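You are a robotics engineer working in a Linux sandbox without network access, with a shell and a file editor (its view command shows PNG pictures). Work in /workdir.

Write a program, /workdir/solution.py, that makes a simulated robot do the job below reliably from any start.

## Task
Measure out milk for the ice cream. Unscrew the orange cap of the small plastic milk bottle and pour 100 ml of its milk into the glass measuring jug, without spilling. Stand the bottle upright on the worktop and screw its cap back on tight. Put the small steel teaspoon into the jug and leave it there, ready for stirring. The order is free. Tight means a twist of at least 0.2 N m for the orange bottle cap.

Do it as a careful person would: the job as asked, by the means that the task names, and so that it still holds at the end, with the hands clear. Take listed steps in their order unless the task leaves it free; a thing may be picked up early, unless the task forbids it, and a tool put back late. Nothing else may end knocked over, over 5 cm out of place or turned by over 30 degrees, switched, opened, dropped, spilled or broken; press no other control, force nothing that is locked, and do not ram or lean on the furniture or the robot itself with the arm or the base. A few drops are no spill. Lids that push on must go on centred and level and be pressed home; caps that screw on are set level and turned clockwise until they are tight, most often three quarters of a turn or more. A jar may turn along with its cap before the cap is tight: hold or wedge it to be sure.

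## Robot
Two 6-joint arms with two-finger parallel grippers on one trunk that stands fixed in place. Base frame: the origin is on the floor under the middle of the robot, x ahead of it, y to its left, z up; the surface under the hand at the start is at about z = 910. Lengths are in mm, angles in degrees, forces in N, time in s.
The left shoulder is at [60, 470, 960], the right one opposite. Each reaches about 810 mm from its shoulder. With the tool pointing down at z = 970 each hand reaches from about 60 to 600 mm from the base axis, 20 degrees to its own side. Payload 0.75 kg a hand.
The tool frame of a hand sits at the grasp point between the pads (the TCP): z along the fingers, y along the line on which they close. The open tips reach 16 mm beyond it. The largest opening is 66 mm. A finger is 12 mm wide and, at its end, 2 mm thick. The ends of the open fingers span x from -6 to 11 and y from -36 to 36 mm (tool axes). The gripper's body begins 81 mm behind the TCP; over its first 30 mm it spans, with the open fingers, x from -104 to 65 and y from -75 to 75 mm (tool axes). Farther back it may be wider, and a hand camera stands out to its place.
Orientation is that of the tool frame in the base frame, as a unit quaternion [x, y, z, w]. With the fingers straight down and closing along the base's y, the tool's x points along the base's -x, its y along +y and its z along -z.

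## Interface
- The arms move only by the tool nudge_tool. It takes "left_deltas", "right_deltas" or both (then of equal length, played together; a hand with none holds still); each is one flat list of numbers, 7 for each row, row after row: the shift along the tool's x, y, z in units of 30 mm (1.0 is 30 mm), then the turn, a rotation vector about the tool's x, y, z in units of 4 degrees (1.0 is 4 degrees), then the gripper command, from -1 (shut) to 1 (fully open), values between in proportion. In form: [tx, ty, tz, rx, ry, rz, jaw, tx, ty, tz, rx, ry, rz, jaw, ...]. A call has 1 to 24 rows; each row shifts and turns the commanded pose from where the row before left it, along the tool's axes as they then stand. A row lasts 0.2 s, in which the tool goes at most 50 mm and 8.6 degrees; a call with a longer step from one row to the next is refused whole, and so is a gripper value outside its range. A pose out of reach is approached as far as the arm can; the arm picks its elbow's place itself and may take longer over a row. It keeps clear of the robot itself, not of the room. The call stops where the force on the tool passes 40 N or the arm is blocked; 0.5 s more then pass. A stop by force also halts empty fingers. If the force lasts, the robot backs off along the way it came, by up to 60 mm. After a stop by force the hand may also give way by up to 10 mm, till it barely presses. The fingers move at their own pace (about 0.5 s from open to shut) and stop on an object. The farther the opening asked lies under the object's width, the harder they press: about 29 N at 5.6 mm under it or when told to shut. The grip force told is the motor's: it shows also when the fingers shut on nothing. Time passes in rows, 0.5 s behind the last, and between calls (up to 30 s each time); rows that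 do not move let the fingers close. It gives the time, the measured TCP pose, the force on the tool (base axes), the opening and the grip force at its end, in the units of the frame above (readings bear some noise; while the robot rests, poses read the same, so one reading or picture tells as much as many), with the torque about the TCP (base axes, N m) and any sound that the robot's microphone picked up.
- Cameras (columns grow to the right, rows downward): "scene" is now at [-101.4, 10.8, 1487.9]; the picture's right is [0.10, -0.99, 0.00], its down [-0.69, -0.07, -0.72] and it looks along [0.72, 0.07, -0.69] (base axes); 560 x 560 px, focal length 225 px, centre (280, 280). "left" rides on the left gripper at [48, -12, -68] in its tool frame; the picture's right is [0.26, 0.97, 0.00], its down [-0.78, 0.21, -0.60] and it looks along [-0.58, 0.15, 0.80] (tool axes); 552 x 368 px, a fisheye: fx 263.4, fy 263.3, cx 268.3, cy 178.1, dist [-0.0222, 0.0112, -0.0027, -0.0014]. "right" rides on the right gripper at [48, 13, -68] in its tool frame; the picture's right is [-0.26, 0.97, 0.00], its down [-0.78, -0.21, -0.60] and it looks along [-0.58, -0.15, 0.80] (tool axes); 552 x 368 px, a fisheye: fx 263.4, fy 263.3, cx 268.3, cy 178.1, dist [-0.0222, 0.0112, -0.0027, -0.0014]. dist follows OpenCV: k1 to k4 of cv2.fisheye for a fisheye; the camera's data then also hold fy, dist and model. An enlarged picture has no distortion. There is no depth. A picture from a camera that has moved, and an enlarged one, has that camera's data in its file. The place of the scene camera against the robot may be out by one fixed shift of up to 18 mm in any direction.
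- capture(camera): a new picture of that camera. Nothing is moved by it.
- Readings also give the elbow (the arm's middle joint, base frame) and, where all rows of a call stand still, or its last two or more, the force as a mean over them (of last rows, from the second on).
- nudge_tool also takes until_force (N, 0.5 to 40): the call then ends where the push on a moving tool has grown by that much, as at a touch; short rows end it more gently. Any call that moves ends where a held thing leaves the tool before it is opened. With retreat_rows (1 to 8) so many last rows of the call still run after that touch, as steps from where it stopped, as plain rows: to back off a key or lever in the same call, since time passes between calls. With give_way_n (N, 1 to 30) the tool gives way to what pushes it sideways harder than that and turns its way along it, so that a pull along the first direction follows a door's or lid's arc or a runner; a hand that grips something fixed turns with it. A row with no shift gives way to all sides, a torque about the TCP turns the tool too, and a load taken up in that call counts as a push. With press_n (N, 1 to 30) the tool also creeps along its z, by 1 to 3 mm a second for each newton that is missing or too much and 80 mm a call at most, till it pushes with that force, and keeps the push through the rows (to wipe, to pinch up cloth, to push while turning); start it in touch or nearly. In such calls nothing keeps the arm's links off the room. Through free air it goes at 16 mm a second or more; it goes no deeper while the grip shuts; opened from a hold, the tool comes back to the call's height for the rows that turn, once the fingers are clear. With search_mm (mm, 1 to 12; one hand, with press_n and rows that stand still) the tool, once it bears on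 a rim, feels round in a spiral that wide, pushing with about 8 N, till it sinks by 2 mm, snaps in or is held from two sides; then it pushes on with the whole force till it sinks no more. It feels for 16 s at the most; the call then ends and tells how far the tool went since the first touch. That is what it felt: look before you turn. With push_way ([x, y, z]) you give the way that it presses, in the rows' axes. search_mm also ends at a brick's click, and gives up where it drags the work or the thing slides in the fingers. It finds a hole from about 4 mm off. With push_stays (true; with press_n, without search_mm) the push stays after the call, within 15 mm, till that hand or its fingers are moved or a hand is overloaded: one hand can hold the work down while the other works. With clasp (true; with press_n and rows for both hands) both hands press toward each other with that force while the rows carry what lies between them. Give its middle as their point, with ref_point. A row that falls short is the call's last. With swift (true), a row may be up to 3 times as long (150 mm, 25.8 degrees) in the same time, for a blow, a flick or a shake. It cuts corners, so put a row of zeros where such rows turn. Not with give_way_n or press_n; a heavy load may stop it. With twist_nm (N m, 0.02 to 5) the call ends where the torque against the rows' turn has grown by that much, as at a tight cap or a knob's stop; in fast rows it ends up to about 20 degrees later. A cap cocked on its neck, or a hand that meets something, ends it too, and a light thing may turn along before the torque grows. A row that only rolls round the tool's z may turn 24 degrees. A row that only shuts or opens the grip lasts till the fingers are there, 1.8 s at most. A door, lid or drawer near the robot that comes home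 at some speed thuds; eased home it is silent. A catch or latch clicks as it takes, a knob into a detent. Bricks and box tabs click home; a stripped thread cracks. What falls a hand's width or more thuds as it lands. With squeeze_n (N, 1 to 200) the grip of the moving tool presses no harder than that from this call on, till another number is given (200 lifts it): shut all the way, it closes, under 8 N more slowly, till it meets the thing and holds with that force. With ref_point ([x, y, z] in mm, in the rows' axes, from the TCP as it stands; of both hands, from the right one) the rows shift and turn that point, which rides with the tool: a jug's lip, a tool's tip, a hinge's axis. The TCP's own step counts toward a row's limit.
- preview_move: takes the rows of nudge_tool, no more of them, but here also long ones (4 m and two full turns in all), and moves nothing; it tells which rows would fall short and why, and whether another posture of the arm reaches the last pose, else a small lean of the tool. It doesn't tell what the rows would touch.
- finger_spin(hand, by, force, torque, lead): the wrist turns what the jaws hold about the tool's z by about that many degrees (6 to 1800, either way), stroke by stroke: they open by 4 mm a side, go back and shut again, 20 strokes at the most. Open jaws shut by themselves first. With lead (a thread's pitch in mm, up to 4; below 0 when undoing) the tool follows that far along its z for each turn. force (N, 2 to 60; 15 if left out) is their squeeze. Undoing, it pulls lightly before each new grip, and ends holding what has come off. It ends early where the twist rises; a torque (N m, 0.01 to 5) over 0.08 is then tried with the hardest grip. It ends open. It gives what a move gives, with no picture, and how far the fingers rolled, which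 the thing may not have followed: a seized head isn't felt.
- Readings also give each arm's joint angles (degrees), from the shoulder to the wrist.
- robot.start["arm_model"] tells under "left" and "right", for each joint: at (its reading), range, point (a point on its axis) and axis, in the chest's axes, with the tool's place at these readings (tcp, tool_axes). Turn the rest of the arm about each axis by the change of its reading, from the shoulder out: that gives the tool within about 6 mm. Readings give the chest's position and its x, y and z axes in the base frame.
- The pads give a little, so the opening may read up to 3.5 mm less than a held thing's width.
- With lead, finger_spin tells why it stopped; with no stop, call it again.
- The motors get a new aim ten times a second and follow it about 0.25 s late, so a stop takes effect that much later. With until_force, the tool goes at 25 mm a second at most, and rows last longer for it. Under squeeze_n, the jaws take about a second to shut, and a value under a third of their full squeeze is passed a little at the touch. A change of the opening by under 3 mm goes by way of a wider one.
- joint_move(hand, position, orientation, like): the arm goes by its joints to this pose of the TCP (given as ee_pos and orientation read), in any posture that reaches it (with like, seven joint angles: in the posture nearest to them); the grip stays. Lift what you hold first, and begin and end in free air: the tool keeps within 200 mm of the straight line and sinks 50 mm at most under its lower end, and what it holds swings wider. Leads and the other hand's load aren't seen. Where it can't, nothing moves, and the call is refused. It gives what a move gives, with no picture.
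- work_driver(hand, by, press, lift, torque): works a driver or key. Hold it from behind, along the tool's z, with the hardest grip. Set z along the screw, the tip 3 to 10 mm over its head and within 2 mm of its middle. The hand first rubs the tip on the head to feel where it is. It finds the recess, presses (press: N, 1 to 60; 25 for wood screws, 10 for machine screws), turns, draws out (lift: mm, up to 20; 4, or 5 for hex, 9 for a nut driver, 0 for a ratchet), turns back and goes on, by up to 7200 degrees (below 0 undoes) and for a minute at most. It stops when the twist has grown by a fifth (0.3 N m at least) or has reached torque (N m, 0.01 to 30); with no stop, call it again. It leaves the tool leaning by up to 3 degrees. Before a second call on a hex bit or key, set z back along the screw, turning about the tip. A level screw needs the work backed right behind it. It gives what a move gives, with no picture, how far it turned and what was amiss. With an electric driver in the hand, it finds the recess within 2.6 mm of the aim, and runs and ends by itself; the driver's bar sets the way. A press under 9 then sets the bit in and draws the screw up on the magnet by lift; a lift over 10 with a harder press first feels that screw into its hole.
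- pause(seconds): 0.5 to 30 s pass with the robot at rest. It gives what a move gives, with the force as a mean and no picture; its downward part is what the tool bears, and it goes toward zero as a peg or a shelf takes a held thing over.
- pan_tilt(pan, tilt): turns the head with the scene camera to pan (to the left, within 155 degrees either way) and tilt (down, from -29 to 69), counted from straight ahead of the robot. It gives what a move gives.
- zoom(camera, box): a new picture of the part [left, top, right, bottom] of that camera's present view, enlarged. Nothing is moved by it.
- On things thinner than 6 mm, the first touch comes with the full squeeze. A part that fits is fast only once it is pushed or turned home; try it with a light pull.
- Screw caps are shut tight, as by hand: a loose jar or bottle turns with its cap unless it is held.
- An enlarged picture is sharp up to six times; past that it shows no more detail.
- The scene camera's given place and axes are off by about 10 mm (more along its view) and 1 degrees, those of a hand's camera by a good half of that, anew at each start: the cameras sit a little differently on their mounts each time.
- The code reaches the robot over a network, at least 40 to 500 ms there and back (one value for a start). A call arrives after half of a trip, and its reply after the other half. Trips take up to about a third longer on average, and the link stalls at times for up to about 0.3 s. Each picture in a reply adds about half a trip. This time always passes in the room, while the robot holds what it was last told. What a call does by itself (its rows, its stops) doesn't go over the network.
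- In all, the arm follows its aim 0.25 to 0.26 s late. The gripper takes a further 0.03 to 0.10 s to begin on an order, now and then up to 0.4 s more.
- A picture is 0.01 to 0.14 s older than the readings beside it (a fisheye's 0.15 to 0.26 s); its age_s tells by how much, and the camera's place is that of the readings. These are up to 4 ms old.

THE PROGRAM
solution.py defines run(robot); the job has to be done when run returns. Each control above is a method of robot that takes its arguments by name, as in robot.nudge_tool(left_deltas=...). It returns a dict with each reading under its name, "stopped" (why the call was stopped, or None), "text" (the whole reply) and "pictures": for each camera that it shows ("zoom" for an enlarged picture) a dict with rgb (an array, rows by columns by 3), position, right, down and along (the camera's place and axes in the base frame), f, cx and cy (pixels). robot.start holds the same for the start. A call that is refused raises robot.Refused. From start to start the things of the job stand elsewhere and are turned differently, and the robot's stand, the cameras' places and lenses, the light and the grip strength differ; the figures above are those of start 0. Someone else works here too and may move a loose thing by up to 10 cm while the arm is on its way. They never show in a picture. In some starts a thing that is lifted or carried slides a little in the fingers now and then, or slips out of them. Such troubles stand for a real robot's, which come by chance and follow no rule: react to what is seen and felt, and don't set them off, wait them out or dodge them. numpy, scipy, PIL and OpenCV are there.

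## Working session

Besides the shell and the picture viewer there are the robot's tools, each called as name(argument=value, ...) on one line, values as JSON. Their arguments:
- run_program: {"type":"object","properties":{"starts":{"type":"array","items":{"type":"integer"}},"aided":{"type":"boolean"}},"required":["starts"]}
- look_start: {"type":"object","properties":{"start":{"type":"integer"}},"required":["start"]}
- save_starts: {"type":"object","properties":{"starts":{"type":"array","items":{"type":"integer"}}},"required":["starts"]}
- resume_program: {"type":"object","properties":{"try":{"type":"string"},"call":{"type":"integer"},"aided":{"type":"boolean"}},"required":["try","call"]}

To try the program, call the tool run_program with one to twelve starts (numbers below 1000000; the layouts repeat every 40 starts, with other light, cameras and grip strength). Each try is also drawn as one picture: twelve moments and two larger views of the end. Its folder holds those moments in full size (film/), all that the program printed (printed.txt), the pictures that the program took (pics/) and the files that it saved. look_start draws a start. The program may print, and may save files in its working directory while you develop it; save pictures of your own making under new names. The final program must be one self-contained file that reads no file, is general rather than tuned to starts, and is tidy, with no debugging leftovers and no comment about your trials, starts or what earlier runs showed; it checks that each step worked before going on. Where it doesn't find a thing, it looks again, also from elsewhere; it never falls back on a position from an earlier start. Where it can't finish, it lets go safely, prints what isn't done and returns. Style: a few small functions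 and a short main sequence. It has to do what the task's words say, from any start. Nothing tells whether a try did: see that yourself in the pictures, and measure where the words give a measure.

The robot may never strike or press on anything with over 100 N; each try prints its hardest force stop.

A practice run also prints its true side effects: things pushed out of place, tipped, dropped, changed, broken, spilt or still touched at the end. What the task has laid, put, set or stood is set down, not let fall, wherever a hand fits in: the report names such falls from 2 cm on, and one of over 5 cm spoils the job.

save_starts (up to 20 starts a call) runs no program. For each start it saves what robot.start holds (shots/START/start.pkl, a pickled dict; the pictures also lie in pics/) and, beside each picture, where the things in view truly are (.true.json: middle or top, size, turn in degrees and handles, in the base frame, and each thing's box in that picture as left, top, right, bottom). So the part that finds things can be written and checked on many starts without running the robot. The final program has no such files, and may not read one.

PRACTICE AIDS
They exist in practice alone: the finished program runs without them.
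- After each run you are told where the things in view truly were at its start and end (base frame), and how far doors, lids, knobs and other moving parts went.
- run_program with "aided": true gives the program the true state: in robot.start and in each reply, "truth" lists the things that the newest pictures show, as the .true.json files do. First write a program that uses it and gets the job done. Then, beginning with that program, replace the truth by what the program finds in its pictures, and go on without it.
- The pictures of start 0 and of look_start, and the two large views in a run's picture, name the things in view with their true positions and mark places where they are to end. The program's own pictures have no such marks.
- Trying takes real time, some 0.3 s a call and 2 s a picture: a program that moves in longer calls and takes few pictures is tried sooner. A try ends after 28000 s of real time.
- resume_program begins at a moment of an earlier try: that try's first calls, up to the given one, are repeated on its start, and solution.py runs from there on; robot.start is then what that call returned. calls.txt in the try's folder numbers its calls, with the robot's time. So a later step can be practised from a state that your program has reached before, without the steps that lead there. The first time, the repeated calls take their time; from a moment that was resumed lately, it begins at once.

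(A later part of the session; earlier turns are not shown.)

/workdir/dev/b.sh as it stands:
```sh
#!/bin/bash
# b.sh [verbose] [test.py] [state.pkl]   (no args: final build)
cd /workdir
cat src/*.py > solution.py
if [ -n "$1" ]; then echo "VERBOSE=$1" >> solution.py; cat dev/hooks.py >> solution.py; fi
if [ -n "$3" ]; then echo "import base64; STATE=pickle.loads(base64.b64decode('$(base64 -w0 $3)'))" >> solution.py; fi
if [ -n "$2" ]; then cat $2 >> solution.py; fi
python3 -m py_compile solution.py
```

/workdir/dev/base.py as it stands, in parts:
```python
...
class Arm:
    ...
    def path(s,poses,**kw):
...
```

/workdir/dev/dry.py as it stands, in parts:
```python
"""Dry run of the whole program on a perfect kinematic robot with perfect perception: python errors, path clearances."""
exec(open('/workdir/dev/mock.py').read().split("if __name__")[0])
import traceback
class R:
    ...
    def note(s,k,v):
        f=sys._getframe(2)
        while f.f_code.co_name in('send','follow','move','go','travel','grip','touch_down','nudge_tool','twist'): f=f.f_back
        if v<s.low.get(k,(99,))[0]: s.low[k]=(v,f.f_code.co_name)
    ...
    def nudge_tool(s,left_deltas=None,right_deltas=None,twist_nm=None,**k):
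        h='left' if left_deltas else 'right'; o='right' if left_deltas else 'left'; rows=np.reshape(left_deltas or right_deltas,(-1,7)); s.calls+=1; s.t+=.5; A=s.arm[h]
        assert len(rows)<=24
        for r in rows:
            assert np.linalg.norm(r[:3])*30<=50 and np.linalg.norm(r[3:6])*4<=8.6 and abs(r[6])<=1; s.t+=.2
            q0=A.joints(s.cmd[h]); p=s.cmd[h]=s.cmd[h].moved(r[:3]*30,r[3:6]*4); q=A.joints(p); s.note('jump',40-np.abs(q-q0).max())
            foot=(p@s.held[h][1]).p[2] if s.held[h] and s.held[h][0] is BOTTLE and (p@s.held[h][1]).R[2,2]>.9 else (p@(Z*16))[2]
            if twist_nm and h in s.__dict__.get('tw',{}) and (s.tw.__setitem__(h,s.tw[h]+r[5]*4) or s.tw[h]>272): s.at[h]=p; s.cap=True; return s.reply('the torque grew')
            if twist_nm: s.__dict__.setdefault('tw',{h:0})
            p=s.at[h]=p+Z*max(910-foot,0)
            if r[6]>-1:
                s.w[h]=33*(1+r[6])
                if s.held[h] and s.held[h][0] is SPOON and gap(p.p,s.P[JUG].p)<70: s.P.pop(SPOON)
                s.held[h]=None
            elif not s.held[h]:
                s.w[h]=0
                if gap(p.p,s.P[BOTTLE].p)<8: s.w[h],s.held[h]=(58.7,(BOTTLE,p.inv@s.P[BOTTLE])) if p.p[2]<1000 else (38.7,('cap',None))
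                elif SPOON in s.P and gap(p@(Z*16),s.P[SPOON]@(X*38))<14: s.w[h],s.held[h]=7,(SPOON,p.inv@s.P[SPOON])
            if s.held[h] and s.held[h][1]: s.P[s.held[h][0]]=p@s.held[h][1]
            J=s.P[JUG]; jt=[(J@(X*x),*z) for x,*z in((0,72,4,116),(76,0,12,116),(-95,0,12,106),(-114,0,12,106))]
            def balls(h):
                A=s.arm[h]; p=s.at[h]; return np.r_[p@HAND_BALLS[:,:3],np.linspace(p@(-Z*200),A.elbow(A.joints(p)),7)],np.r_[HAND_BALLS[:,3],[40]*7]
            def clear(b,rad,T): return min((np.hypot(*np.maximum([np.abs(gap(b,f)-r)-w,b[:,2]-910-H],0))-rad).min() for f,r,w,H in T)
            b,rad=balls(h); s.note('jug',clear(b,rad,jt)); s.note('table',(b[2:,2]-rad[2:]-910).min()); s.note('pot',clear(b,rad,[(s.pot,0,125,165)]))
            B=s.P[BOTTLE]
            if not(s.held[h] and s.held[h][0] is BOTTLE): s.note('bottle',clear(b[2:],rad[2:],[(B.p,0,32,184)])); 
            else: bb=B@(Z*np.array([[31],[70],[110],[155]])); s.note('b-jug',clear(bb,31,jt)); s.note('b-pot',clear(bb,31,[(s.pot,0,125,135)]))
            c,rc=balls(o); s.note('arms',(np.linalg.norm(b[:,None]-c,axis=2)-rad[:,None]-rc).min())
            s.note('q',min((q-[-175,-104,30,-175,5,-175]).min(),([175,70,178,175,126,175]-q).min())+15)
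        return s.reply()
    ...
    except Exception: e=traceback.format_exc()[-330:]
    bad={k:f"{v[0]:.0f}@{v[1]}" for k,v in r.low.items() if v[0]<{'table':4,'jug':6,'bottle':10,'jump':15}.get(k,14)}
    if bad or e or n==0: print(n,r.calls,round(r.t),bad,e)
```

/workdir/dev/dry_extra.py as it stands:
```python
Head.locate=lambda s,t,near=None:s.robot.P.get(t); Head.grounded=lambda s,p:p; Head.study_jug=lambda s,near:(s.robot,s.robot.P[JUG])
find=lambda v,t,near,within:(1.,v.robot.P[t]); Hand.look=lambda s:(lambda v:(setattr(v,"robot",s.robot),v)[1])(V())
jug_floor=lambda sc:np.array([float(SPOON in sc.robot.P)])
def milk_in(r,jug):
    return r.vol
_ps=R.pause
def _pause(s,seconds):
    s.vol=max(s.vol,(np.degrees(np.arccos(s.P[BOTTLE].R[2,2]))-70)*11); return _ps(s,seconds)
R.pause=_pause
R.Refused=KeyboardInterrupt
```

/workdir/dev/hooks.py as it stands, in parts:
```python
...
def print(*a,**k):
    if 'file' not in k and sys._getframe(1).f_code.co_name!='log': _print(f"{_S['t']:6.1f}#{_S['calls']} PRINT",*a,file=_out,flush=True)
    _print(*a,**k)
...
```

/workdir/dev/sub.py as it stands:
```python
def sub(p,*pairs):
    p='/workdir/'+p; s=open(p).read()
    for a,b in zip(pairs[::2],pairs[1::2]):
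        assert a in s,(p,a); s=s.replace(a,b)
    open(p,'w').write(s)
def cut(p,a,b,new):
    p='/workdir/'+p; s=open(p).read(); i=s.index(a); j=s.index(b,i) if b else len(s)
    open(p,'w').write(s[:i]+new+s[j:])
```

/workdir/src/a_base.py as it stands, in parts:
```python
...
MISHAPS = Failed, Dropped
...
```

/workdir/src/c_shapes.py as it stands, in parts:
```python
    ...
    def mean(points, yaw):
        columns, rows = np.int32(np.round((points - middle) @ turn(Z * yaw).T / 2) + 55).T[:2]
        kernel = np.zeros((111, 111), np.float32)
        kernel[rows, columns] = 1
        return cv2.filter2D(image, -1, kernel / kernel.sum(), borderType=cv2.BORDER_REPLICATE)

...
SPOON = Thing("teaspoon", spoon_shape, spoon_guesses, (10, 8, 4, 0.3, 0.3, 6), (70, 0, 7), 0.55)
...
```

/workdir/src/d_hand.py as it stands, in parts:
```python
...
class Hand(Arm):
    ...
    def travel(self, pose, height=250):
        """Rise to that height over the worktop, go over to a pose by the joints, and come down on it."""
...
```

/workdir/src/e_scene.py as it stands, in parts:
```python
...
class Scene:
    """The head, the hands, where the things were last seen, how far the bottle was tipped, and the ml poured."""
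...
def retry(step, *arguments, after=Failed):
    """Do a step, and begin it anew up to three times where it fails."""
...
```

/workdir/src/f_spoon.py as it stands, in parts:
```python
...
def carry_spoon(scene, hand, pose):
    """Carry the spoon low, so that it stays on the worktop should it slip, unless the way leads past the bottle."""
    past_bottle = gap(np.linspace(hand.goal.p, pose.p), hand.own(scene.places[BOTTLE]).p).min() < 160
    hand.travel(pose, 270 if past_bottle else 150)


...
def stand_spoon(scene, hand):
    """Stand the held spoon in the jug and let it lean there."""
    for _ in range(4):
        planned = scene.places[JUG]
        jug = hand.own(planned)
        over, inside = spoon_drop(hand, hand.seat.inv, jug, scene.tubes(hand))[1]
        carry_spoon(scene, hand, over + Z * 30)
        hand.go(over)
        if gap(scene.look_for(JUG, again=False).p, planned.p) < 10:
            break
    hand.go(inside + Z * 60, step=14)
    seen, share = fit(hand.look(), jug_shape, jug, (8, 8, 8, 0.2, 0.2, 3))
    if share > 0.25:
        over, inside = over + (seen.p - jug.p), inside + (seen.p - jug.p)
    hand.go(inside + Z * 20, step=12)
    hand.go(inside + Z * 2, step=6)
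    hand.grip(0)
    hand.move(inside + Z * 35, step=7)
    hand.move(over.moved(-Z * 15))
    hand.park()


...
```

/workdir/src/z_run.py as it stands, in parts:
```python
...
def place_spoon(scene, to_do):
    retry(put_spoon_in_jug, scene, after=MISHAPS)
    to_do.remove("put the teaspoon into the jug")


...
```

```bash
cd /workdir; python3 - <<'EOF'
import sys; sys.path.insert(0,'/workdir/dev')
from sub import *
sub('dev/dry.py',"            c,rc=balls(o);","""            if s.held[h] and s.held[h][0] is SPOON and 'carry_spoon' in [f.name for f in traceback.extract_stack()]:
                sp=s.P[SPOON]@np.linspace([0,0,8],[132,0,8],12); s.note('s-jug',clear(sp,6,jt)); s.note('s-bottle',clear(sp,12,[(B.p,0,32,184)])); s.note('s-pot',clear(sp,12,[(s.pot,0,125,135)]))
                s.__dict__.setdefault('sp',[]).append(sp.mean(0))
            c,rc=balls(o);""")
EOF
cat > /tmp/sp.py <<'EOF'
def test(r):
    scene=Scene(r); retry(put_spoon_in_jug,scene,after=MISHAPS)
    sp=np.array(r.sp); hi=sp[sp[:,2]>910+185]
    r.low['hi']=(-(hi[:,0].min()) if len(hi) else -999,len(hi))
EOF
(python3 dev/dry.py /tmp/sp.py "range(0,40)" > /tmp/a.txt &  python3 dev/dry.py /tmp/sp.py "range(40,120)" > /tmp/b.txt; wait); cat /tmp/a.txt /tmp/b.txt | cut -c1-200
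```

```text
0 24 42 {'hi': '-583@20'} 
1 25 42 {'jug': '3@stand_spoon', 'hi': '-565@5'} 
2 24 39 {'hi': '-519@16'} 
3 23 38 {'hi': '-314@23'} 
4 25 40 {'jug': '3@stand_spoon', 'hi': '-536@7'} 
5 24 38 {'hi': '-569@9'} 
6 24 40 {'hi': '-581@7'} 
7 23 38 {'hi': '-550@5'} 
8 26 47 {'hi': '-558@30'} 
9 23 37 {'hi': '-522@8'} 
10 23 37 {'hi': '-437@10'} 
11 24 41 {'hi': '-500@20'} 
12 25 40 {'hi': '-556@11'} 
13 24 39 {'hi': '-375@20'} 
14 23 39 {'hi': '-302@19'} 
15 51 85 {'hi': '-330@36'} 
16 26 47 {'hi': '-457@30'} 
17 24 40 {'hi': '-527@15'} 
18 24 39 {'hi': '-540@14'} 
19 23 38 {'hi': '-359@20'} 
20 27 50 {'hi': '-527@29'} 
21 26 47 {'hi': '-491@30'} 
22 23 36 {'hi': '-552@10'} 
23 24 43 {'hi': '-467@21'} 
24 24 41 {'hi': '-442@21'} 
25 49 72 {'hi': '-548@6'} 
26 50 76 {'hi': '-536@9'} 
27 25 45 {'hi': '-497@24'} 
28 23 39 {'hi': '-359@25'} 
29 24 39 {'hi': '-538@5'} 
30 50 76 {'hi': '-544@9'} 
31 23 37 {'hi': '-500@9'} 
32 49 75 {'s-jug': '13@carry_spoon', 'hi': '-525@7'} 
33 24 42 {'hi': '-508@17'} 
34 24 44 {'hi': '-554@25'} 
35 51 77 {'hi': '-502@15'} 
36 24 42 {'hi': '-472@20'} 
37 24 43 {'hi': '-493@23'} 
38 23 37 {'hi': '-474@9'} 
39 23 38 {'s-jug': '10@carry_spoon', 'hi': '-498@6'} 
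40 24 42 {'hi': '-583@20'} 
41 25 42 {'jug': '3@stand_spoon', 'hi': '-565@5'} 
42 25 42 {'jug': '6@stand_spoon', 'hi': '-335@34'} 
43 23 38 {'hi': '-314@23'} 
44 25 46 {'hi': '-489@31'} 
45 24 38 {'hi': '-569@9'} 
46 24 39 {'hi': '-569@7'} 
47 23 38 {'hi': '-550@5'} 
48 26 47 {'hi': '-522@30'} 
49 23 37 {'hi': '-509@8'} 
50 23 37 {'hi': '-437@10'} 
51 24 41 {'hi': '-497@21'} 
52 25 40 {'hi': '-556@11'} 
53 23 38 {'s-jug': '13@carry_spoon', 'hi': '-545@5'} 
54 23 37 {'hi': '-525@6'} 
55 51 84 {'hi': '-513@15'} 
56 25 46 {'hi': '-431@30'} 
57 24 39 {'hi': '-512@17'} 
58 24 40 {'hi': '-573@14'} 
59 23 38 {'hi': '-359@20'} 
60 27 50 {'hi': '-537@30'} 
61 26 47 {'hi': '-506@29'} 
62 23 36 {'hi': '-552@10'} 
63 24 43 {'hi': '-467@21'} 
64 24 41 {'hi': '-442@21'} 
65 23 38 {'hi': '-523@6'} 
66 50 76 {'hi': '-536@9'} 
67 25 44 {'hi': '-522@22'} 
68 23 39 {'hi': '-408@25'} 
69 24 39 {'hi': '-538@5'} 
70 49 73 {'hi': '-549@6'} 
71 23 37 {'hi': '-453@9'} 
72 49 75 {'hi': '-526@8'} 
73 51 78 {'jug': '6@stand_spoon', 'hi': '-539@12'} 
74 24 44 {'hi': '-554@25'} 
75 51 77 {'hi': '-502@15'} 
76 24 42 {'hi': '-472@20'} 
77 24 43 {'hi': '-493@23'} 
78 23 37 {'hi': '-503@9'} 
79 23 39 {'hi': '-353@18'} 
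80 24 39 {'jug': '3@stand_spoon', 'hi': '-569@9'} 
81 53 86 {'hi': '-492@15'} 
82 24 39 {'hi': '-519@16'} 
83 23 37 {'hi': '-548@7'} 
84 25 40 {'jug': '3@stand_spoon', 'hi': '-536@7'} 
85 24 42 {'hi': '-579@18'} 
86 24 39 {'hi': '-555@7'} 
87 23 38 {'hi': '-550@5'} 
88 26 47 {'hi': '-540@30'} 
89 23 37 {'hi': '-522@8'} 
90 23 37 {'s-jug': '13@carry_spoon', 'hi': '-471@9'} 
91 24 41 {'hi': '-485@22'} 
92 25 39 {'hi': '-539@11'} 
93 23 37 {'s-jug': '11@carry_spoon', 'hi': '-534@6'} 
94 50 74 {'hi': '-350@24'} 
95 51 84 {'hi': '-513@15'} 
96 26 47 {'hi': '-457@30'} 
97 24 40 {'hi': '-548@17'} 
98 24 39 {'hi': '-540@14'} 
99 23 38 {'hi': '-359@20'} 
100 27 50 {'hi': '-527@29'} 
101 26 48 {'jug': '6@stand_spoon', 'hi': '-492@31'} 
102 23 36 {'hi': '-513@11'} 
103 24 40 {'hi': '-539@5'} 
104 24 41 {'hi': '-442@21'} 
105 49 72 {'hi': '-548@6'} 
106 74 105 {'jug': '-5@stand_spoon', 'hi': '-529@9'} 
107 25 45 {'hi': '-478@23'} 
108 23 38 {'hi': '-525@8'} 
109 24 39 {'hi': '-538@5'} 
110 50 76 {'hi': '-544@9'} 
111 23 37 {'hi': '-521@9'} 
112 49 75 {'hi': '-569@7'} 
113 24 42 {'hi': '-515@18'} 
114 24 43 {'hi': '-482@27'} 
115 51 77 {'hi': '-502@15'} 
116 24 42 {'hi': '-489@21'} 
117 24 43 {'hi': '-470@23'} 
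118 23 37 {'hi': '-474@9'} 
119 23 38 {'s-jug': '10@carry_spoon', 'hi': '-498@6'} 
```

```bash
cd /workdir; sed -i 's/270 if past_bottle else 150/270 if past_bottle else 170/' src/f_spoon.py; sed -i "s/'jump':15}/'jump':15,'s-jug':30,'s-bottle':40}/" dev/dry.py; cat > /tmp/sp.py <<'EOF'
def test(r):
    scene=Scene(r); retry(put_spoon_in_jug,scene,after=MISHAPS)
EOF
(python3 dev/dry.py /tmp/sp.py "range(0,120)" > /tmp/a.txt &  python3 dev/dry.py /tmp/sp.py "range(120,240)" > /tmp/b.txt; wait); cat /tmp/a.txt /tmp/b.txt | cut -c1-200
```

```text
0 24 42 {} 
1 25 42 {'jug': '3@stand_spoon', 's-jug': '27@carry_spoon'} 
4 25 40 {'jug': '3@stand_spoon', 's-jug': '24@carry_spoon'} 
6 24 40 {'s-jug': '26@carry_spoon'} 
7 23 38 {'s-jug': '23@carry_spoon'} 
9 23 37 {'s-jug': '27@carry_spoon'} 
10 23 37 {'s-jug': '29@carry_spoon'} 
25 49 72 {'s-jug': '21@carry_spoon'} 
29 24 39 {'s-jug': '26@carry_spoon'} 
30 50 77 {'s-jug': '28@carry_spoon'} 
32 49 76 {'s-jug': '22@carry_spoon'} 
36 24 42 {'s-bottle': '27@carry_spoon'} 
39 23 38 {'s-jug': '15@carry_spoon'} 
41 25 42 {'jug': '3@stand_spoon', 's-jug': '27@carry_spoon'} 
42 25 42 {'jug': '6@stand_spoon'} 
46 24 39 {'s-jug': '21@carry_spoon'} 
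47 23 38 {'s-jug': '23@carry_spoon'} 
50 23 37 {'s-jug': '29@carry_spoon'} 
53 23 38 {'s-jug': '19@carry_spoon'} 
54 23 37 {'s-jug': '22@carry_spoon'} 
65 23 38 {'s-jug': '26@carry_spoon'} 
68 23 39 {'s-bottle': '23@carry_spoon'} 
69 24 39 {'s-jug': '26@carry_spoon'} 
70 49 74 {'s-jug': '22@carry_spoon'} 
72 49 75 {'s-jug': '23@carry_spoon'} 
73 51 79 {'jug': '6@stand_spoon'} 
76 24 42 {'s-bottle': '27@carry_spoon'} 
80 24 40 {'jug': '3@stand_spoon', 's-jug': '25@carry_spoon'} 
83 23 38 {'s-jug': '27@carry_spoon'} 
84 25 40 {'jug': '3@stand_spoon', 's-jug': '24@carry_spoon'} 
86 24 40 {'s-jug': '25@carry_spoon'} 
87 23 38 {'s-jug': '23@carry_spoon'} 
89 23 37 {'s-jug': '27@carry_spoon'} 
90 23 37 {'s-jug': '13@carry_spoon'} 
93 23 37 {'s-jug': '20@carry_spoon'} 
101 26 48 {'jug': '6@stand_spoon'} 
103 24 40 {'s-jug': '25@carry_spoon'} 
105 49 72 {'s-jug': '21@carry_spoon'} 
106 74 106 {'jug': '-5@stand_spoon', 's-jug': '28@carry_spoon'} 
109 24 39 {'s-jug': '26@carry_spoon'} 
110 50 77 {'s-jug': '28@carry_spoon'} 
112 49 76 {'s-jug': '28@carry_spoon'} 
119 23 38 {'s-jug': '15@carry_spoon'} 
121 24 39 {'jug': '5@stand_spoon'} 
123 23 37 {'s-jug': '28@carry_spoon'} 
124 25 40 {'jug': '3@stand_spoon', 's-jug': '24@carry_spoon'} 
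126 24 40 {'s-jug': '22@carry_spoon'} 
127 23 38 {'s-jug': '24@carry_spoon'} 
128 50 77 {'s-jug': '26@carry_spoon'} 
129 23 37 {'s-jug': '23@carry_spoon'} 
130 23 37 {'s-jug': '7@carry_spoon'} 
136 26 48 {'s-bottle': '23@carry_spoon'} 
139 23 37 {'s-jug': '17@carry_spoon'} 
145 49 72 {'s-jug': '22@carry_spoon'} 
149 24 39 {'s-jug': '29@carry_spoon'} 
150 50 77 {'s-jug': '28@carry_spoon'} 
152 49 76 {'s-jug': '22@carry_spoon'} 
157 24 43 {'jug': '5@stand_spoon'} 
159 23 38 {'s-jug': '15@carry_spoon'} 
163 23 37 {'s-jug': '18@carry_spoon'} 
166 24 40 {'s-jug': '24@carry_spoon', 'jug': '6@stand_spoon'} 
167 24 40 {'s-jug': '27@carry_spoon'} 
168 50 78 {'s-jug': '25@carry_spoon'} 
170 23 37 {'s-jug': '29@carry_spoon'} 
172 25 39 {'s-jug': '0@carry_spoon'} 
176 26 48 {'s-bottle': '30@carry_spoon'} 
185 23 38 {'s-jug': '25@carry_spoon'} 
189 24 39 {'s-jug': '25@carry_spoon'} 
190 25 42 {'jug': '6@stand_spoon'} 
192 49 76 {'s-jug': '22@carry_spoon'} 
195 24 40 {'jug': '6@stand_spoon'} 
199 23 38 {'s-jug': '15@carry_spoon'} 
201 25 42 {'jug': '3@stand_spoon', 's-jug': '27@carry_spoon'} 
203 23 37 {'s-jug': '26@carry_spoon'} 
204 25 40 {'jug': '3@stand_spoon', 's-jug': '24@carry_spoon'} 
205 48 72 {'s-jug': '21@carry_spoon'} 
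206 48 74 {'s-jug': '24@carry_spoon', 'jug': '6@stand_spoon'} 
209 23 37 {'s-jug': '15@carry_spoon'} 
210 23 37 {'s-jug': '29@carry_spoon'} 
212 25 39 {'s-jug': '27@carry_spoon'} 
213 23 37 {'s-jug': '20@carry_spoon'} 
219 23 38 {'s-jug': '21@carry_spoon'} 
221 25 46 {'pot': '3@stand_spoon'} 
225 49 73 {'s-jug': '27@carry_spoon', 'jug': '-2@stand_spoon'} 
228 23 38 {'s-jug': '27@carry_spoon'} 
229 24 39 {'s-jug': '26@carry_spoon'} 
230 50 77 {'s-jug': '29@carry_spoon'} 
232 49 76 {'s-jug': '22@carry_spoon'} 
235 51 78 {'jug': '3@stand_spoon'} 
236 54 92 {'s-bottle': '34@carry_spoon', 'jug': '-2@stand_spoon'} 
239 23 37 {'s-jug': '27@carry_spoon'} 
```

```bash
cd /workdir; sed -i 's/carry_spoon(scene, hand, over + Z \* 30)/carry_spoon(scene, hand, over + Z * 60)/' src/f_spoon.py; sed -i "s/'s-jug':30,'s-bottle':40/'s-jug':26,'s-bottle':30/" dev/dry.py
(python3 dev/dry.py /tmp/sp.py "range(0,160)" > /tmp/a.txt &  python3 dev/dry.py /tmp/sp.py "range(160,320)" > /tmp/b.txt; wait); cat /tmp/a.txt /tmp/b.txt | grep "s-\|Error" | cut -c1-200
```

```text
90 24 38 {'s-jug': '13@carry_spoon'} 
130 23 38 {'s-jug': '7@carry_spoon'} 
168 50 78 {'s-jug': '25@carry_spoon'} 
172 25 39 {'s-jug': '0@carry_spoon'} 
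284 50 77 {'s-jug': '19@carry_spoon'} 
290 24 38 {'s-jug': '22@carry_spoon'} 
```

```bash
cd /workdir; cat > /tmp/sp2.py <<'EOF'
def carry_spoon(scene,hand,pose): hand.travel(pose,270)
def test(r):
    scene=Scene(r); retry(put_spoon_in_jug,scene,after=MISHAPS)
EOF
python3 dev/dry.py /tmp/sp2.py "[90,130,172,284,290]"; sed -n 76,150p src/f_spoon.py
```

```text
90 23 38 {'s-jug': '13@carry_spoon'} 
130 23 38 {'s-jug': '7@carry_spoon'} 
172 25 40 {'s-jug': '0@carry_spoon'} 
284 50 80 {'s-jug': '19@carry_spoon'} 
290 23 38 {'s-jug': '22@carry_spoon'} 
        close, share = track(hand.look(), SPOON, spoon)
        if share > 0.38:
            return close, grasp
        if again and gap(spoon.p, expected.p) < 10:
            return spoon, grasp
    raise Failed("the hand did not see the teaspoon")


def pick_spoon(scene, hand):
    """Grip the handle with the fingertips and lift it."""
    spoon, grasp = approach_spoon(scene, hand)
    pose, hand.jaw = standing(spoon.p, heading(spoon.R[:, 0])) @ grasp, -0.2
    hand.touch_down(pose, 14, 22)
    hand.move(hand.goal - Z * 16 * abs(pose.R[2, 1]), free=False)
    hand.grip(-1)
    if hand.move(hand.pose + Z * 40, step=10) or not EMPTY < hand.width < 14:
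        lay_down(hand, pose)
        raise Failed("the teaspoon was not in the fingers")
    hand.seat, hand.rest = grasp.inv, pose
    del scene.places[SPOON]


def carry_spoon(scene, hand, pose):
    """Carry the spoon low, so that it stays on the worktop should it slip, unless the way leads past the bottle."""
    past_bottle = gap(np.linspace(hand.goal.p, pose.p), hand.own(scene.places[BOTTLE]).p).min() < 160
    hand.travel(pose, 270 if past_bottle else 170)


def lay_down(hand, pose):
    hand.touch_down(pose, 14, 22)
    hand.grip(-0.2)
    hand.move(pose.moved(-Z * 45))
    hand.jaw = 1


def stand_spoon(scene, hand):
    """Stand the held spoon in the jug and let it lean there."""
    for _ in range(4):
        planned = scene.places[JUG]
        jug = hand.own(planned)
        over, inside = spoon_drop(hand, hand.seat.inv, jug, scene.tubes(hand))[1]
        carry_spoon(scene, hand, over + Z * 60)
        hand.go(over)
        if gap(scene.look_for(JUG, again=False).p, planned.p) < 10:
            break
    hand.go(inside + Z * 60, step=14)
    seen, share = fit(hand.look(), jug_shape, jug, (8, 8, 8, 0.2, 0.2, 3))
    if share > 0.25:
        over, inside = over + (seen.p - jug.p), inside + (seen.p - jug.p)
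    hand.go(inside + Z * 20, step=12)
    hand.go(inside + Z * 2, step=6)
    hand.grip(0)
    hand.move(inside + Z * 35, step=7)
    hand.move(over.moved(-Z * 15))
    hand.park()


def jug_floor(scene):
    """How dark the jug's bottom looks, cell by cell."""
    view, jug = scene.head.study_jug(scene.places[JUG])
    cells = np.array([[x, y, 14] for x, y in product(range(-50, 51, 2), repeat=2) if np.hypot(x, y) < 50])
    return view.sample("dark", view.project(jug @ cells))


def put_spoon_in_jug(scene):
    for least in (3, -4, -12):
        scene.let_go()
        scene.look_for(JUG), scene.look_for(BOTTLE), scene.look_for(SPOON)
        empty, (hand, relay) = jug_floor(scene), spoon_plan(scene, least)
        scene.sight(hand)
        pick_spoon(scene, hand)
        if not relay:
            stand_spoon(scene, hand)
            if np.mean(np.abs(jug_floor(scene) - empty) > 0.3) < 0.015:
                raise Failed("the teaspoon does not show in the jug")
```

```bash
cd /workdir; cat > dev/x5.py <<'EOF'
def test(robot):
    scene=Scene(robot); to_do=["put the teaspoon into the jug"]
    place_spoon(scene,to_do); print('spoon done')
EOF
dev/b.sh 0 dev/x5.py
```

```text
(no output)
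```

run_program(starts=[186,127,246,7026,279,305,312,316,287,310,315,295], aided=true)

```text
start 186: the program ran to its end; ended at 121 s after 80 calls; force stops 0; side effects: none; picture: runs/069_start186/film.png
truly, at the start (base frame, mm): small milk bottle middle [414.0, -201.0, 1000.0], turned -76.0 degrees; glass measuring jug middle [580.0, -64.0, 968.0], turned 11.0 degrees; quartz worktop top [630.0, -40.0, 910.0], turned -90.0 degrees; teaspoon middle [377.0, 169.0, 917.0], turned -104.0 degrees; orange bottle cap middle [414.0, -201.0, 1085.0], turned -76.0 degrees; steel pot middle [661.0, 466.0, 1000.0], turned -64.0 degrees; black pot trivet middle [620.0, 550.0, 919.0], turned -90.0 degrees; top left drawer unit drawer middle [472.0, 622.0, 779.0], slid to 0.0 (shut 0.0, open 475.0); kitchen scale tare button middle [524.0, 780.0, 929.0], slid to -0.0 (shut 0.0, open 2.0)
truly, at the end (base frame, mm): small milk bottle middle [414.0, -201.0, 1000.0], turned -76.0 degrees; glass measuring jug middle [580.0, -64.0, 968.0], turned 11.0 degrees; quartz worktop top [630.0, -40.0, 910.0], turned -90.0 degrees; teaspoon middle [605.0, -53.0, 957.0], turned -125.0 degrees; orange bottle cap middle [414.0, -201.0, 1085.0], turned -76.0 degrees; steel pot middle [661.0, 466.0, 1000.0], turned -64.0 degrees; top left drawer unit drawer middle [472.0, 622.0, 779.0], slid to 0.0 (shut 0.0, open 475.0)
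truly, parts that move: top left drawer unit drawer slides from 0 (shut) to 475 (open) mm: 0 at the start, 0 to 0 on the way, 0 at the end; kitchen scale tare button slides from 0 (shut) to 2 (open) mm: -0 at the start, -0 to -0 on the way, -0 at the end; left base cupboard door turns from 0 (shut) to 108 (open) degrees: 0 at the start, 0 to 0 on the way, 0 at the end
spoon done

start 127: the program ran to its end; ended at 66 s after 46 calls; force stops 0; side effects: none; picture: runs/069_start127/film.png
truly, at the start (base frame, mm): small milk bottle middle [611.0, -198.0, 1000.0], turned -82.0 degrees; glass measuring jug middle [618.0, 79.0, 968.0], turned 84.0 degrees; quartz worktop top [630.0, 60.0, 910.0], turned -90.0 degrees; teaspoon middle [419.0, 202.0, 917.0], turned 110.0 degrees; steel pot middle [661.0, 566.0, 1000.0], turned -64.0 degrees; orange bottle cap middle [611.0, -198.0, 1085.0], turned -82.0 degrees; black pot trivet middle [620.0, 650.0, 919.0], turned -90.0 degrees; top right drawer unit drawer middle [472.0, -606.0, 779.0], slid to 0.0 (shut 0.0, open 475.0)
truly, at the end (base frame, mm): small milk bottle middle [611.0, -198.0, 1000.0], turned -82.0 degrees; glass measuring jug middle [618.0, 79.0, 968.0], turned 84.0 degrees; quartz worktop top [630.0, 60.0, 910.0], turned -90.0 degrees; teaspoon middle [627.0, 99.0, 957.0], turned 126.0 degrees; steel pot middle [661.0, 566.0, 1000.0], turned -64.0 degrees; orange bottle cap middle [611.0, -198.0, 1085.0], turned -82.0 degrees; black pot trivet middle [620.0, 650.0, 919.0], turned -90.0 degrees; top right drawer unit drawer middle [472.0, -606.0, 779.0], slid to 0.0 (shut 0.0, open 475.0)
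truly, parts that move: top right drawer unit drawer slides from 0 (shut) to 475 (open) mm: 0 at the start, 0 to 0 on the way, 0 at the end
spoon done

start 246: the program ran to its end; ended at 80 s after 49 calls; force stops 0; side effects: none; picture: runs/069_start246/film.png
truly, at the start (base frame, mm): small milk bottle middle [414.0, -130.0, 1000.0], turned -128.0 degrees; glass measuring jug middle [607.0, 61.0, 968.0], turned -75.0 degrees; quartz worktop top [630.0, 10.0, 910.0], turned -90.0 degrees; teaspoon middle [443.0, 217.0, 917.0], turned -111.0 degrees; orange bottle cap middle [414.0, -130.0, 1085.0], turned -128.0 degrees; steel pot middle [661.0, 516.0, 1000.0], turned -64.0 degrees; black pot trivet middle [620.0, 600.0, 919.0], turned -90.0 degrees
truly, at the end (base frame, mm): small milk bottle middle [414.0, -130.0, 1000.0], turned -128.0 degrees; glass measuring jug middle [607.0, 61.0, 968.0], turned -75.0 degrees; quartz worktop top [630.0, 10.0, 910.0], turned -90.0 degrees; teaspoon middle [618.0, 35.0, 957.0], turned 155.0 degrees; orange bottle cap middle [414.0, -130.0, 1085.0], turned -128.0 degrees; steel pot middle [661.0, 516.0, 1000.0], turned -64.0 degrees; black pot trivet middle [620.0, 600.0, 919.0], turned -90.0 degrees
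truly, parts that move: top left drawer unit drawer slides from 0 (shut) to 475 (open) mm: 0 at the start, 0 to 0 on the way, 0 at the end
spoon done

start 7026: the program ran to its end; ended at 114 s after 78 calls; force stops 0; side effects: none; picture: runs/069_start7026/film.png
truly, at the start (base frame, mm): small milk bottle middle [414.0, -201.0, 1000.0], turned -76.0 degrees; glass measuring jug middle [580.0, -64.0, 968.0], turned 11.0 degrees; quartz worktop top [630.0, -40.0, 910.0], turned -90.0 degrees; teaspoon middle [377.0, 169.0, 917.0], turned -104.0 degrees; orange bottle cap middle [414.0, -201.0, 1085.0], turned -76.0 degrees; steel pot middle [661.0, 466.0, 1000.0], turned -64.0 degrees; black pot trivet middle [620.0, 550.0, 919.0], turned -90.0 degrees; top left drawer unit drawer middle [472.0, 622.0, 779.0], slid to 0.0 (shut 0.0, open 475.0)
truly, at the end (base frame, mm): small milk bottle middle [414.0, -201.0, 1000.0], turned -76.0 degrees; glass measuring jug middle [580.0, -64.0, 968.0], turned 12.0 degrees; quartz worktop top [630.0, -40.0, 910.0], turned -90.0 degrees; teaspoon middle [606.0, -54.0, 957.0], turned -124.0 degrees; orange bottle cap middle [414.0, -201.0, 1085.0], turned -76.0 degrees; steel pot middle [661.0, 466.0, 1000.0], turned -64.0 degrees; black pot trivet middle [620.0, 550.0, 919.0], turned -90.0 degrees; top left drawer unit drawer middle [472.0, 622.0, 779.0], slid to 0.0 (shut 0.0, open 475.0)
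truly, parts that move: top left drawer unit drawer slides from 0 (shut) to 475 (open) mm: 0 at the start, 0 to 0 on the way, 0 at the end; left base cupboard door turns from 0 (shut) to 108 (open) degrees: 0 at the start, 0 to 0 on the way, 0 at the end
spoon done

start 279: the program ran to its end; ended at 72 s after 52 calls; force stops 0; side effects: none; picture: runs/069_start279/film.png
truly, at the start (base frame, mm): small milk bottle middle [597.0, -42.0, 1000.0], turned -43.0 degrees; glass measuring jug middle [566.0, 149.0, 968.0], turned -89.0 degrees; quartz worktop top [630.0, 60.0, 910.0], turned -90.0 degrees; teaspoon middle [424.0, 124.0, 917.0], turned 101.0 degrees; steel pot middle [661.0, 566.0, 1000.0], turned -64.0 degrees; black pot trivet middle [620.0, 650.0, 919.0], turned -90.0 degrees; top right drawer unit drawer middle [472.0, -606.0, 779.0], slid to 0.0 (shut 0.0, open 475.0)
truly, at the end (base frame, mm): small milk bottle middle [597.0, -42.0, 1000.0], turned -43.0 degrees; glass measuring jug middle [566.0, 149.0, 968.0], turned -89.0 degrees; quartz worktop top [630.0, 60.0, 910.0], turned -90.0 degrees; teaspoon middle [573.0, 121.0, 958.0], turned 107.0 degrees; steel pot middle [661.0, 566.0, 1000.0], turned -64.0 degrees; top right drawer unit drawer middle [472.0, -606.0, 779.0], slid to 0.0 (shut 0.0, open 475.0)
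truly, parts that move: top right drawer unit drawer slides from 0 (shut) to 475 (open) mm: 0 at the start, 0 to 0 on the way, 0 at the end; left base cupboard door turns from 0 (shut) to 108 (open) degrees: 0 at the start, 0 to 0 on the way, 0 at the end
spoon done

start 305: the program ran to its end; ended at 122 s after 82 calls; force stops 0; side effects: none; picture: runs/069_start305/film.png
truly, at the start (base frame, mm): small milk bottle middle [597.0, -138.0, 1000.0], turned -32.0 degrees; glass measuring jug middle [626.0, 64.0, 968.0], turned -95.0 degrees; quartz worktop top [630.0, -40.0, 910.0], turned -90.0 degrees; teaspoon middle [404.0, 44.0, 917.0], turned 53.0 degrees; steel pot middle [661.0, 466.0, 1000.0], turned -64.0 degrees; black pot trivet middle [620.0, 550.0, 919.0], turned -90.0 degrees; top left drawer unit drawer middle [472.0, 622.0, 779.0], slid to 0.0 (shut 0.0, open 475.0); orange bottle cap middle [597.0, -138.0, 1085.0], turned -32.0 degrees
truly, at the end (base frame, mm): small milk bottle middle [597.0, -138.0, 1000.0], turned -32.0 degrees; glass measuring jug middle [626.0, 64.0, 968.0], turned -95.0 degrees; quartz worktop top [630.0, -40.0, 910.0], turned -90.0 degrees; teaspoon middle [626.0, 35.0, 957.0], turned 126.0 degrees; steel pot middle [661.0, 466.0, 1000.0], turned -64.0 degrees; top left drawer unit drawer middle [472.0, 622.0, 779.0], slid to 0.0 (shut 0.0, open 475.0)
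truly, parts that move: top left drawer unit drawer slides from 0 (shut) to 475 (open) mm: 0 at the start, 0 to 0 on the way, 0 at the end; left base cupboard door turns from 0 (shut) to 108 (open) degrees: 0 at the start, 0 to 0 on the way, 0 at the end
spoon done

start 312: the program ran to its end; ended at 109 s after 79 calls; force stops 0; side effects: none; picture: runs/069_start312/film.png
truly, at the start (base frame, mm): small milk bottle middle [593.0, -358.0, 1000.0], turned -20.0 degrees; glass measuring jug middle [610.0, 19.0, 968.0], turned 97.0 degrees; quartz worktop top [630.0, -90.0, 910.0], turned -90.0 degrees; teaspoon middle [434.0, -114.0, 917.0], turned 130.0 degrees; orange bottle cap middle [593.0, -358.0, 1085.0], turned -20.0 degrees; steel pot middle [661.0, 416.0, 1000.0], turned -64.0 degrees; top left drawer unit drawer middle [472.0, 572.0, 779.0], slid to 0.0 (shut 0.0, open 475.0); short wooden spoon middle [610.0, 662.0, 918.0], turned 0.0 degrees
truly, at the end (base frame, mm): small milk bottle middle [593.0, -358.0, 1000.0], turned -20.0 degrees; glass measuring jug middle [612.0, 23.0, 968.0], turned 101.0 degrees; quartz worktop top [630.0, -90.0, 910.0], turned -90.0 degrees; teaspoon middle [608.0, 39.0, 957.0], turned 127.0 degrees; orange bottle cap middle [593.0, -358.0, 1085.0], turned -20.0 degrees; steel pot middle [661.0, 416.0, 1000.0], turned -64.0 degrees; top left drawer unit drawer middle [472.0, 572.0, 779.0], slid to 0.0 (shut 0.0, open 475.0)
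truly, parts that move: top left drawer unit drawer slides from 0 (shut) to 475 (open) mm: 0 at the start, 0 to 0 on the way, 0 at the end; left base cupboard door turns from 0 (shut) to 108 (open) degrees: 0 at the start, 0 to 0 on the way, 0 at the end
spoon done

start 316: the program ran to its end; ended at 85 s after 48 calls; force stops 0; side effects: none; picture: runs/069_start316/film.png
truly, at the start (base frame, mm): small milk bottle middle [503.0, -107.0, 1000.0], turned -14.0 degrees; glass measuring jug middle [564.0, 50.0, 968.0], turned 12.0 degrees; quartz worktop top [630.0, -40.0, 910.0], turned -90.0 degrees; teaspoon middle [309.0, 18.0, 917.0], turned -128.0 degrees; steel pot middle [661.0, 466.0, 1000.0], turned -64.0 degrees; black pot trivet middle [620.0, 550.0, 919.0], turned -90.0 degrees; orange bottle cap middle [503.0, -107.0, 1085.0], turned -14.0 degrees; top left drawer unit drawer middle [472.0, 622.0, 779.0], slid to 0.0 (shut 0.0, open 475.0)
truly, at the end (base frame, mm): small milk bottle middle [503.0, -107.0, 1000.0], turned -14.0 degrees; glass measuring jug middle [564.0, 50.0, 968.0], turned 12.0 degrees; quartz worktop top [630.0, -40.0, 910.0], turned -90.0 degrees; teaspoon middle [590.0, 51.0, 957.0], turned 124.0 degrees; steel pot middle [661.0, 466.0, 1000.0], turned -64.0 degrees; orange bottle cap middle [503.0, -107.0, 1085.0], turned -14.0 degrees; top left drawer unit drawer middle [472.0, 622.0, 779.0], slid to 0.0 (shut 0.0, open 475.0)
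truly, parts that move: top left drawer unit drawer slides from 0 (shut) to 475 (open) mm: 0 at the start, 0 to 0 on the way, 0 at the end; left base cupboard door turns from 0 (shut) to 108 (open) degrees: 0 at the start, 0 to 0 on the way, 0 at the end
spoon done

start 287: the program ran to its end; ended at 81 s after 46 calls; force stops 0; side effects: none; picture: runs/069_start287/film.png
truly, at the start (base frame, mm): small milk bottle middle [611.0, -198.0, 1000.0], turned -82.0 degrees; glass measuring jug middle [618.0, 79.0, 968.0], turned 84.0 degrees; quartz worktop top [630.0, 60.0, 910.0], turned -90.0 degrees; teaspoon middle [419.0, 202.0, 917.0], turned 110.0 degrees; steel pot middle [661.0, 566.0, 1000.0], turned -64.0 degrees; orange bottle cap middle [611.0, -198.0, 1085.0], turned -82.0 degrees; top right drawer unit drawer middle [472.0, -606.0, 779.0], slid to 0.0 (shut 0.0, open 475.0)
truly, at the end (base frame, mm): small milk bottle middle [611.0, -198.0, 1000.0], turned -82.0 degrees; glass measuring jug middle [618.0, 79.0, 968.0], turned 84.0 degrees; quartz worktop top [630.0, 60.0, 910.0], turned -90.0 degrees; teaspoon middle [625.0, 99.0, 957.0], turned 126.0 degrees; steel pot middle [661.0, 566.0, 1000.0], turned -64.0 degrees; orange bottle cap middle [611.0, -198.0, 1085.0], turned -82.0 degrees; top right drawer unit drawer middle [472.0, -606.0, 779.0], slid to 0.0 (shut 0.0, open 475.0)
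truly, parts that move: top right drawer unit drawer slides from 0 (shut) to 475 (open) mm: 0 at the start, 0 to 0 on the way, 0 at the end
spoon done

start 310: the program ran to its end; ended at 121 s after 80 calls; force stops 0; side effects: none; picture: runs/069_start310/film.png
truly, at the start (base frame, mm): small milk bottle middle [608.0, -240.0, 1000.0], turned 154.0 degrees; glass measuring jug middle [626.0, -13.0, 968.0], turned -97.0 degrees; quartz worktop top [630.0, -140.0, 910.0], turned -90.0 degrees; teaspoon middle [448.0, 68.0, 917.0], turned -100.0 degrees; kitchen scale tare button middle [524.0, 680.0, 929.0], slid to -0.0 (shut 0.0, open 2.0); steel pot middle [661.0, 366.0, 1000.0], turned -64.0 degrees; orange bottle cap middle [608.0, -240.0, 1085.0], turned 154.0 degrees; top left drawer unit drawer middle [472.0, 522.0, 779.0], slid to 0.0 (shut 0.0, open 475.0); short wooden spoon middle [610.0, 612.0, 918.0], turned 0.0 degrees
truly, at the end (base frame, mm): small milk bottle middle [608.0, -240.0, 1000.0], turned 154.0 degrees; glass measuring jug middle [626.0, -13.0, 968.0], turned -97.0 degrees; quartz worktop top [630.0, -140.0, 910.0], turned -90.0 degrees; teaspoon middle [629.0, -37.0, 957.0], turned -162.0 degrees; orange bottle cap middle [608.0, -240.0, 1085.0], turned 154.0 degrees; steel pot middle [661.0, 366.0, 1000.0], turned -64.0 degrees; top left drawer unit drawer middle [472.0, 522.0, 779.0], slid to 0.0 (shut 0.0, open 475.0); short wooden spoon middle [610.0, 612.0, 918.0], turned 0.0 degrees
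truly, parts that move: kitchen scale tare button slides from 0 (shut) to 2 (open) mm: -0 at the start, -0 to -0 on the way, -0 at the end; top left drawer unit drawer slides from 0 (shut) to 475 (open) mm: 0 at the start, 0 to 0 on the way, 0 at the end; left base cupboard door turns from 0 (shut) to 108 (open) degrees: 0 at the start, 0 to 0 on the way, 0 at the end
spoon done

start 315: the program ran to its end; ended at 188 s after 137 calls; force stops 0; side effects: none; picture: runs/069_start315/film.png
truly, at the start (base frame, mm): small milk bottle middle [569.0, -198.0, 1000.0], turned 53.0 degrees; glass measuring jug middle [635.0, -38.0, 968.0], turned 167.0 degrees; teaspoon middle [430.0, 4.0, 917.0], turned -77.0 degrees; orange bottle cap middle [569.0, -198.0, 1085.0], turned 53.0 degrees; steel pot middle [711.0, 416.0, 1000.0], turned -64.0 degrees; black pot trivet middle [670.0, 500.0, 919.0], turned -90.0 degrees; kitchen scale tare button middle [574.0, 730.0, 929.0], slid to -0.0 (shut 0.0, open 2.0)
truly, at the end (base frame, mm): small milk bottle middle [569.0, -198.0, 1000.0], turned 53.0 degrees; glass measuring jug middle [639.0, -41.0, 968.0], turned 167.0 degrees; quartz worktop top [680.0, -90.0, 910.0], turned -90.0 degrees; teaspoon middle [398.0, -88.0, 917.0], turned -38.0 degrees; orange bottle cap middle [569.0, -198.0, 1085.0], turned 53.0 degrees; steel pot middle [711.0, 416.0, 1000.0], turned -64.0 degrees; black pot trivet middle [670.0, 500.0, 919.0], turned -90.0 degrees; latex finger cot middle [816.0, -49.0, 916.0], turned -28.0 degrees
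truly, parts that move: kitchen scale tare button slides from 0 (shut) to 2 (open) mm: -0 at the start, -0 to -0 on the way, -0 at the end; left base cupboard door turns from 0 (shut) to 108 (open) degrees: 0 at the start, 0 to 0 on the way, 0 at the end
Trying again, as the teaspoon was not in the fingers.
Trying again, as there is no room to grip the teaspoon.
Trying again, as the teaspoon was not in the fingers.
  181 STOPPED stopped in row 2 (right hand): the held thing left the tool; the commanded pose is now the measured one
  188  retry
    return step(*arguments)
  File "solution.py", line 945, in put_spoon_in_jug
    pick_spoon(scene, hand)
    ~~~~~~~~~~^^^^^^^^^^^^^
  File "solution.py", line 892, in pick_spoon
    raise Failed("the teaspoon was not in the fingers")
<run_path>.Failed: the teaspoon was not in the fingers

start 295: the program ran to its end; ended at 196 s after 110 calls; force stops 0; side effects: none; picture: runs/069_start295/film.png
truly, at the start (base frame, mm): small milk bottle middle [630.0, -294.0, 1000.0], turned -89.0 degrees; glass measuring jug middle [606.0, -120.0, 968.0], turned -111.0 degrees; quartz worktop top [680.0, -190.0, 910.0], turned -90.0 degrees; teaspoon middle [414.0, 29.0, 917.0], turned -163.0 degrees; kitchen scale tare button middle [574.0, 630.0, 929.0], slid to -0.0 (shut 0.0, open 2.0); orange bottle cap middle [630.0, -294.0, 1085.0], turned -89.0 degrees; steel pot middle [711.0, 316.0, 1000.0], turned -64.0 degrees; top left drawer unit drawer middle [522.0, 472.0, 779.0], slid to 0.0 (shut 0.0, open 475.0)
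truly, at the end (base frame, mm): small milk bottle middle [630.0, -294.0, 1000.0], turned -89.0 degrees; glass measuring jug middle [606.0, -120.0, 968.0], turned -111.0 degrees; quartz worktop top [680.0, -190.0, 910.0], turned -90.0 degrees; teaspoon middle [603.0, -142.0, 958.0], turned -171.0 degrees; orange bottle cap middle [630.0, -294.0, 1085.0], turned -89.0 degrees; steel pot middle [711.0, 316.0, 1000.0], turned -64.0 degrees; top left drawer unit drawer middle [522.0, 472.0, 779.0], slid to 0.0 (shut 0.0, open 475.0)
truly, parts that move: kitchen scale tare button slides from 0 (shut) to 2 (open) mm: -0 at the start, -0 to -0 on the way, -0 at the end; top left drawer unit drawer slides from 0 (shut) to 475 (open) mm: 0 at the start, 0 to 0 on the way, 0 at the end; left base cupboard door turns from 0 (shut) to 108 (open) degrees: 0 at the start, 0 to 0 on the way, 0 at the end
   56 STOPPED stopped in row 2 (left hand): the held thing left the tool; the commanded pose is now the measured one
Trying again, as the left hand lost its hold.
spoon done
```

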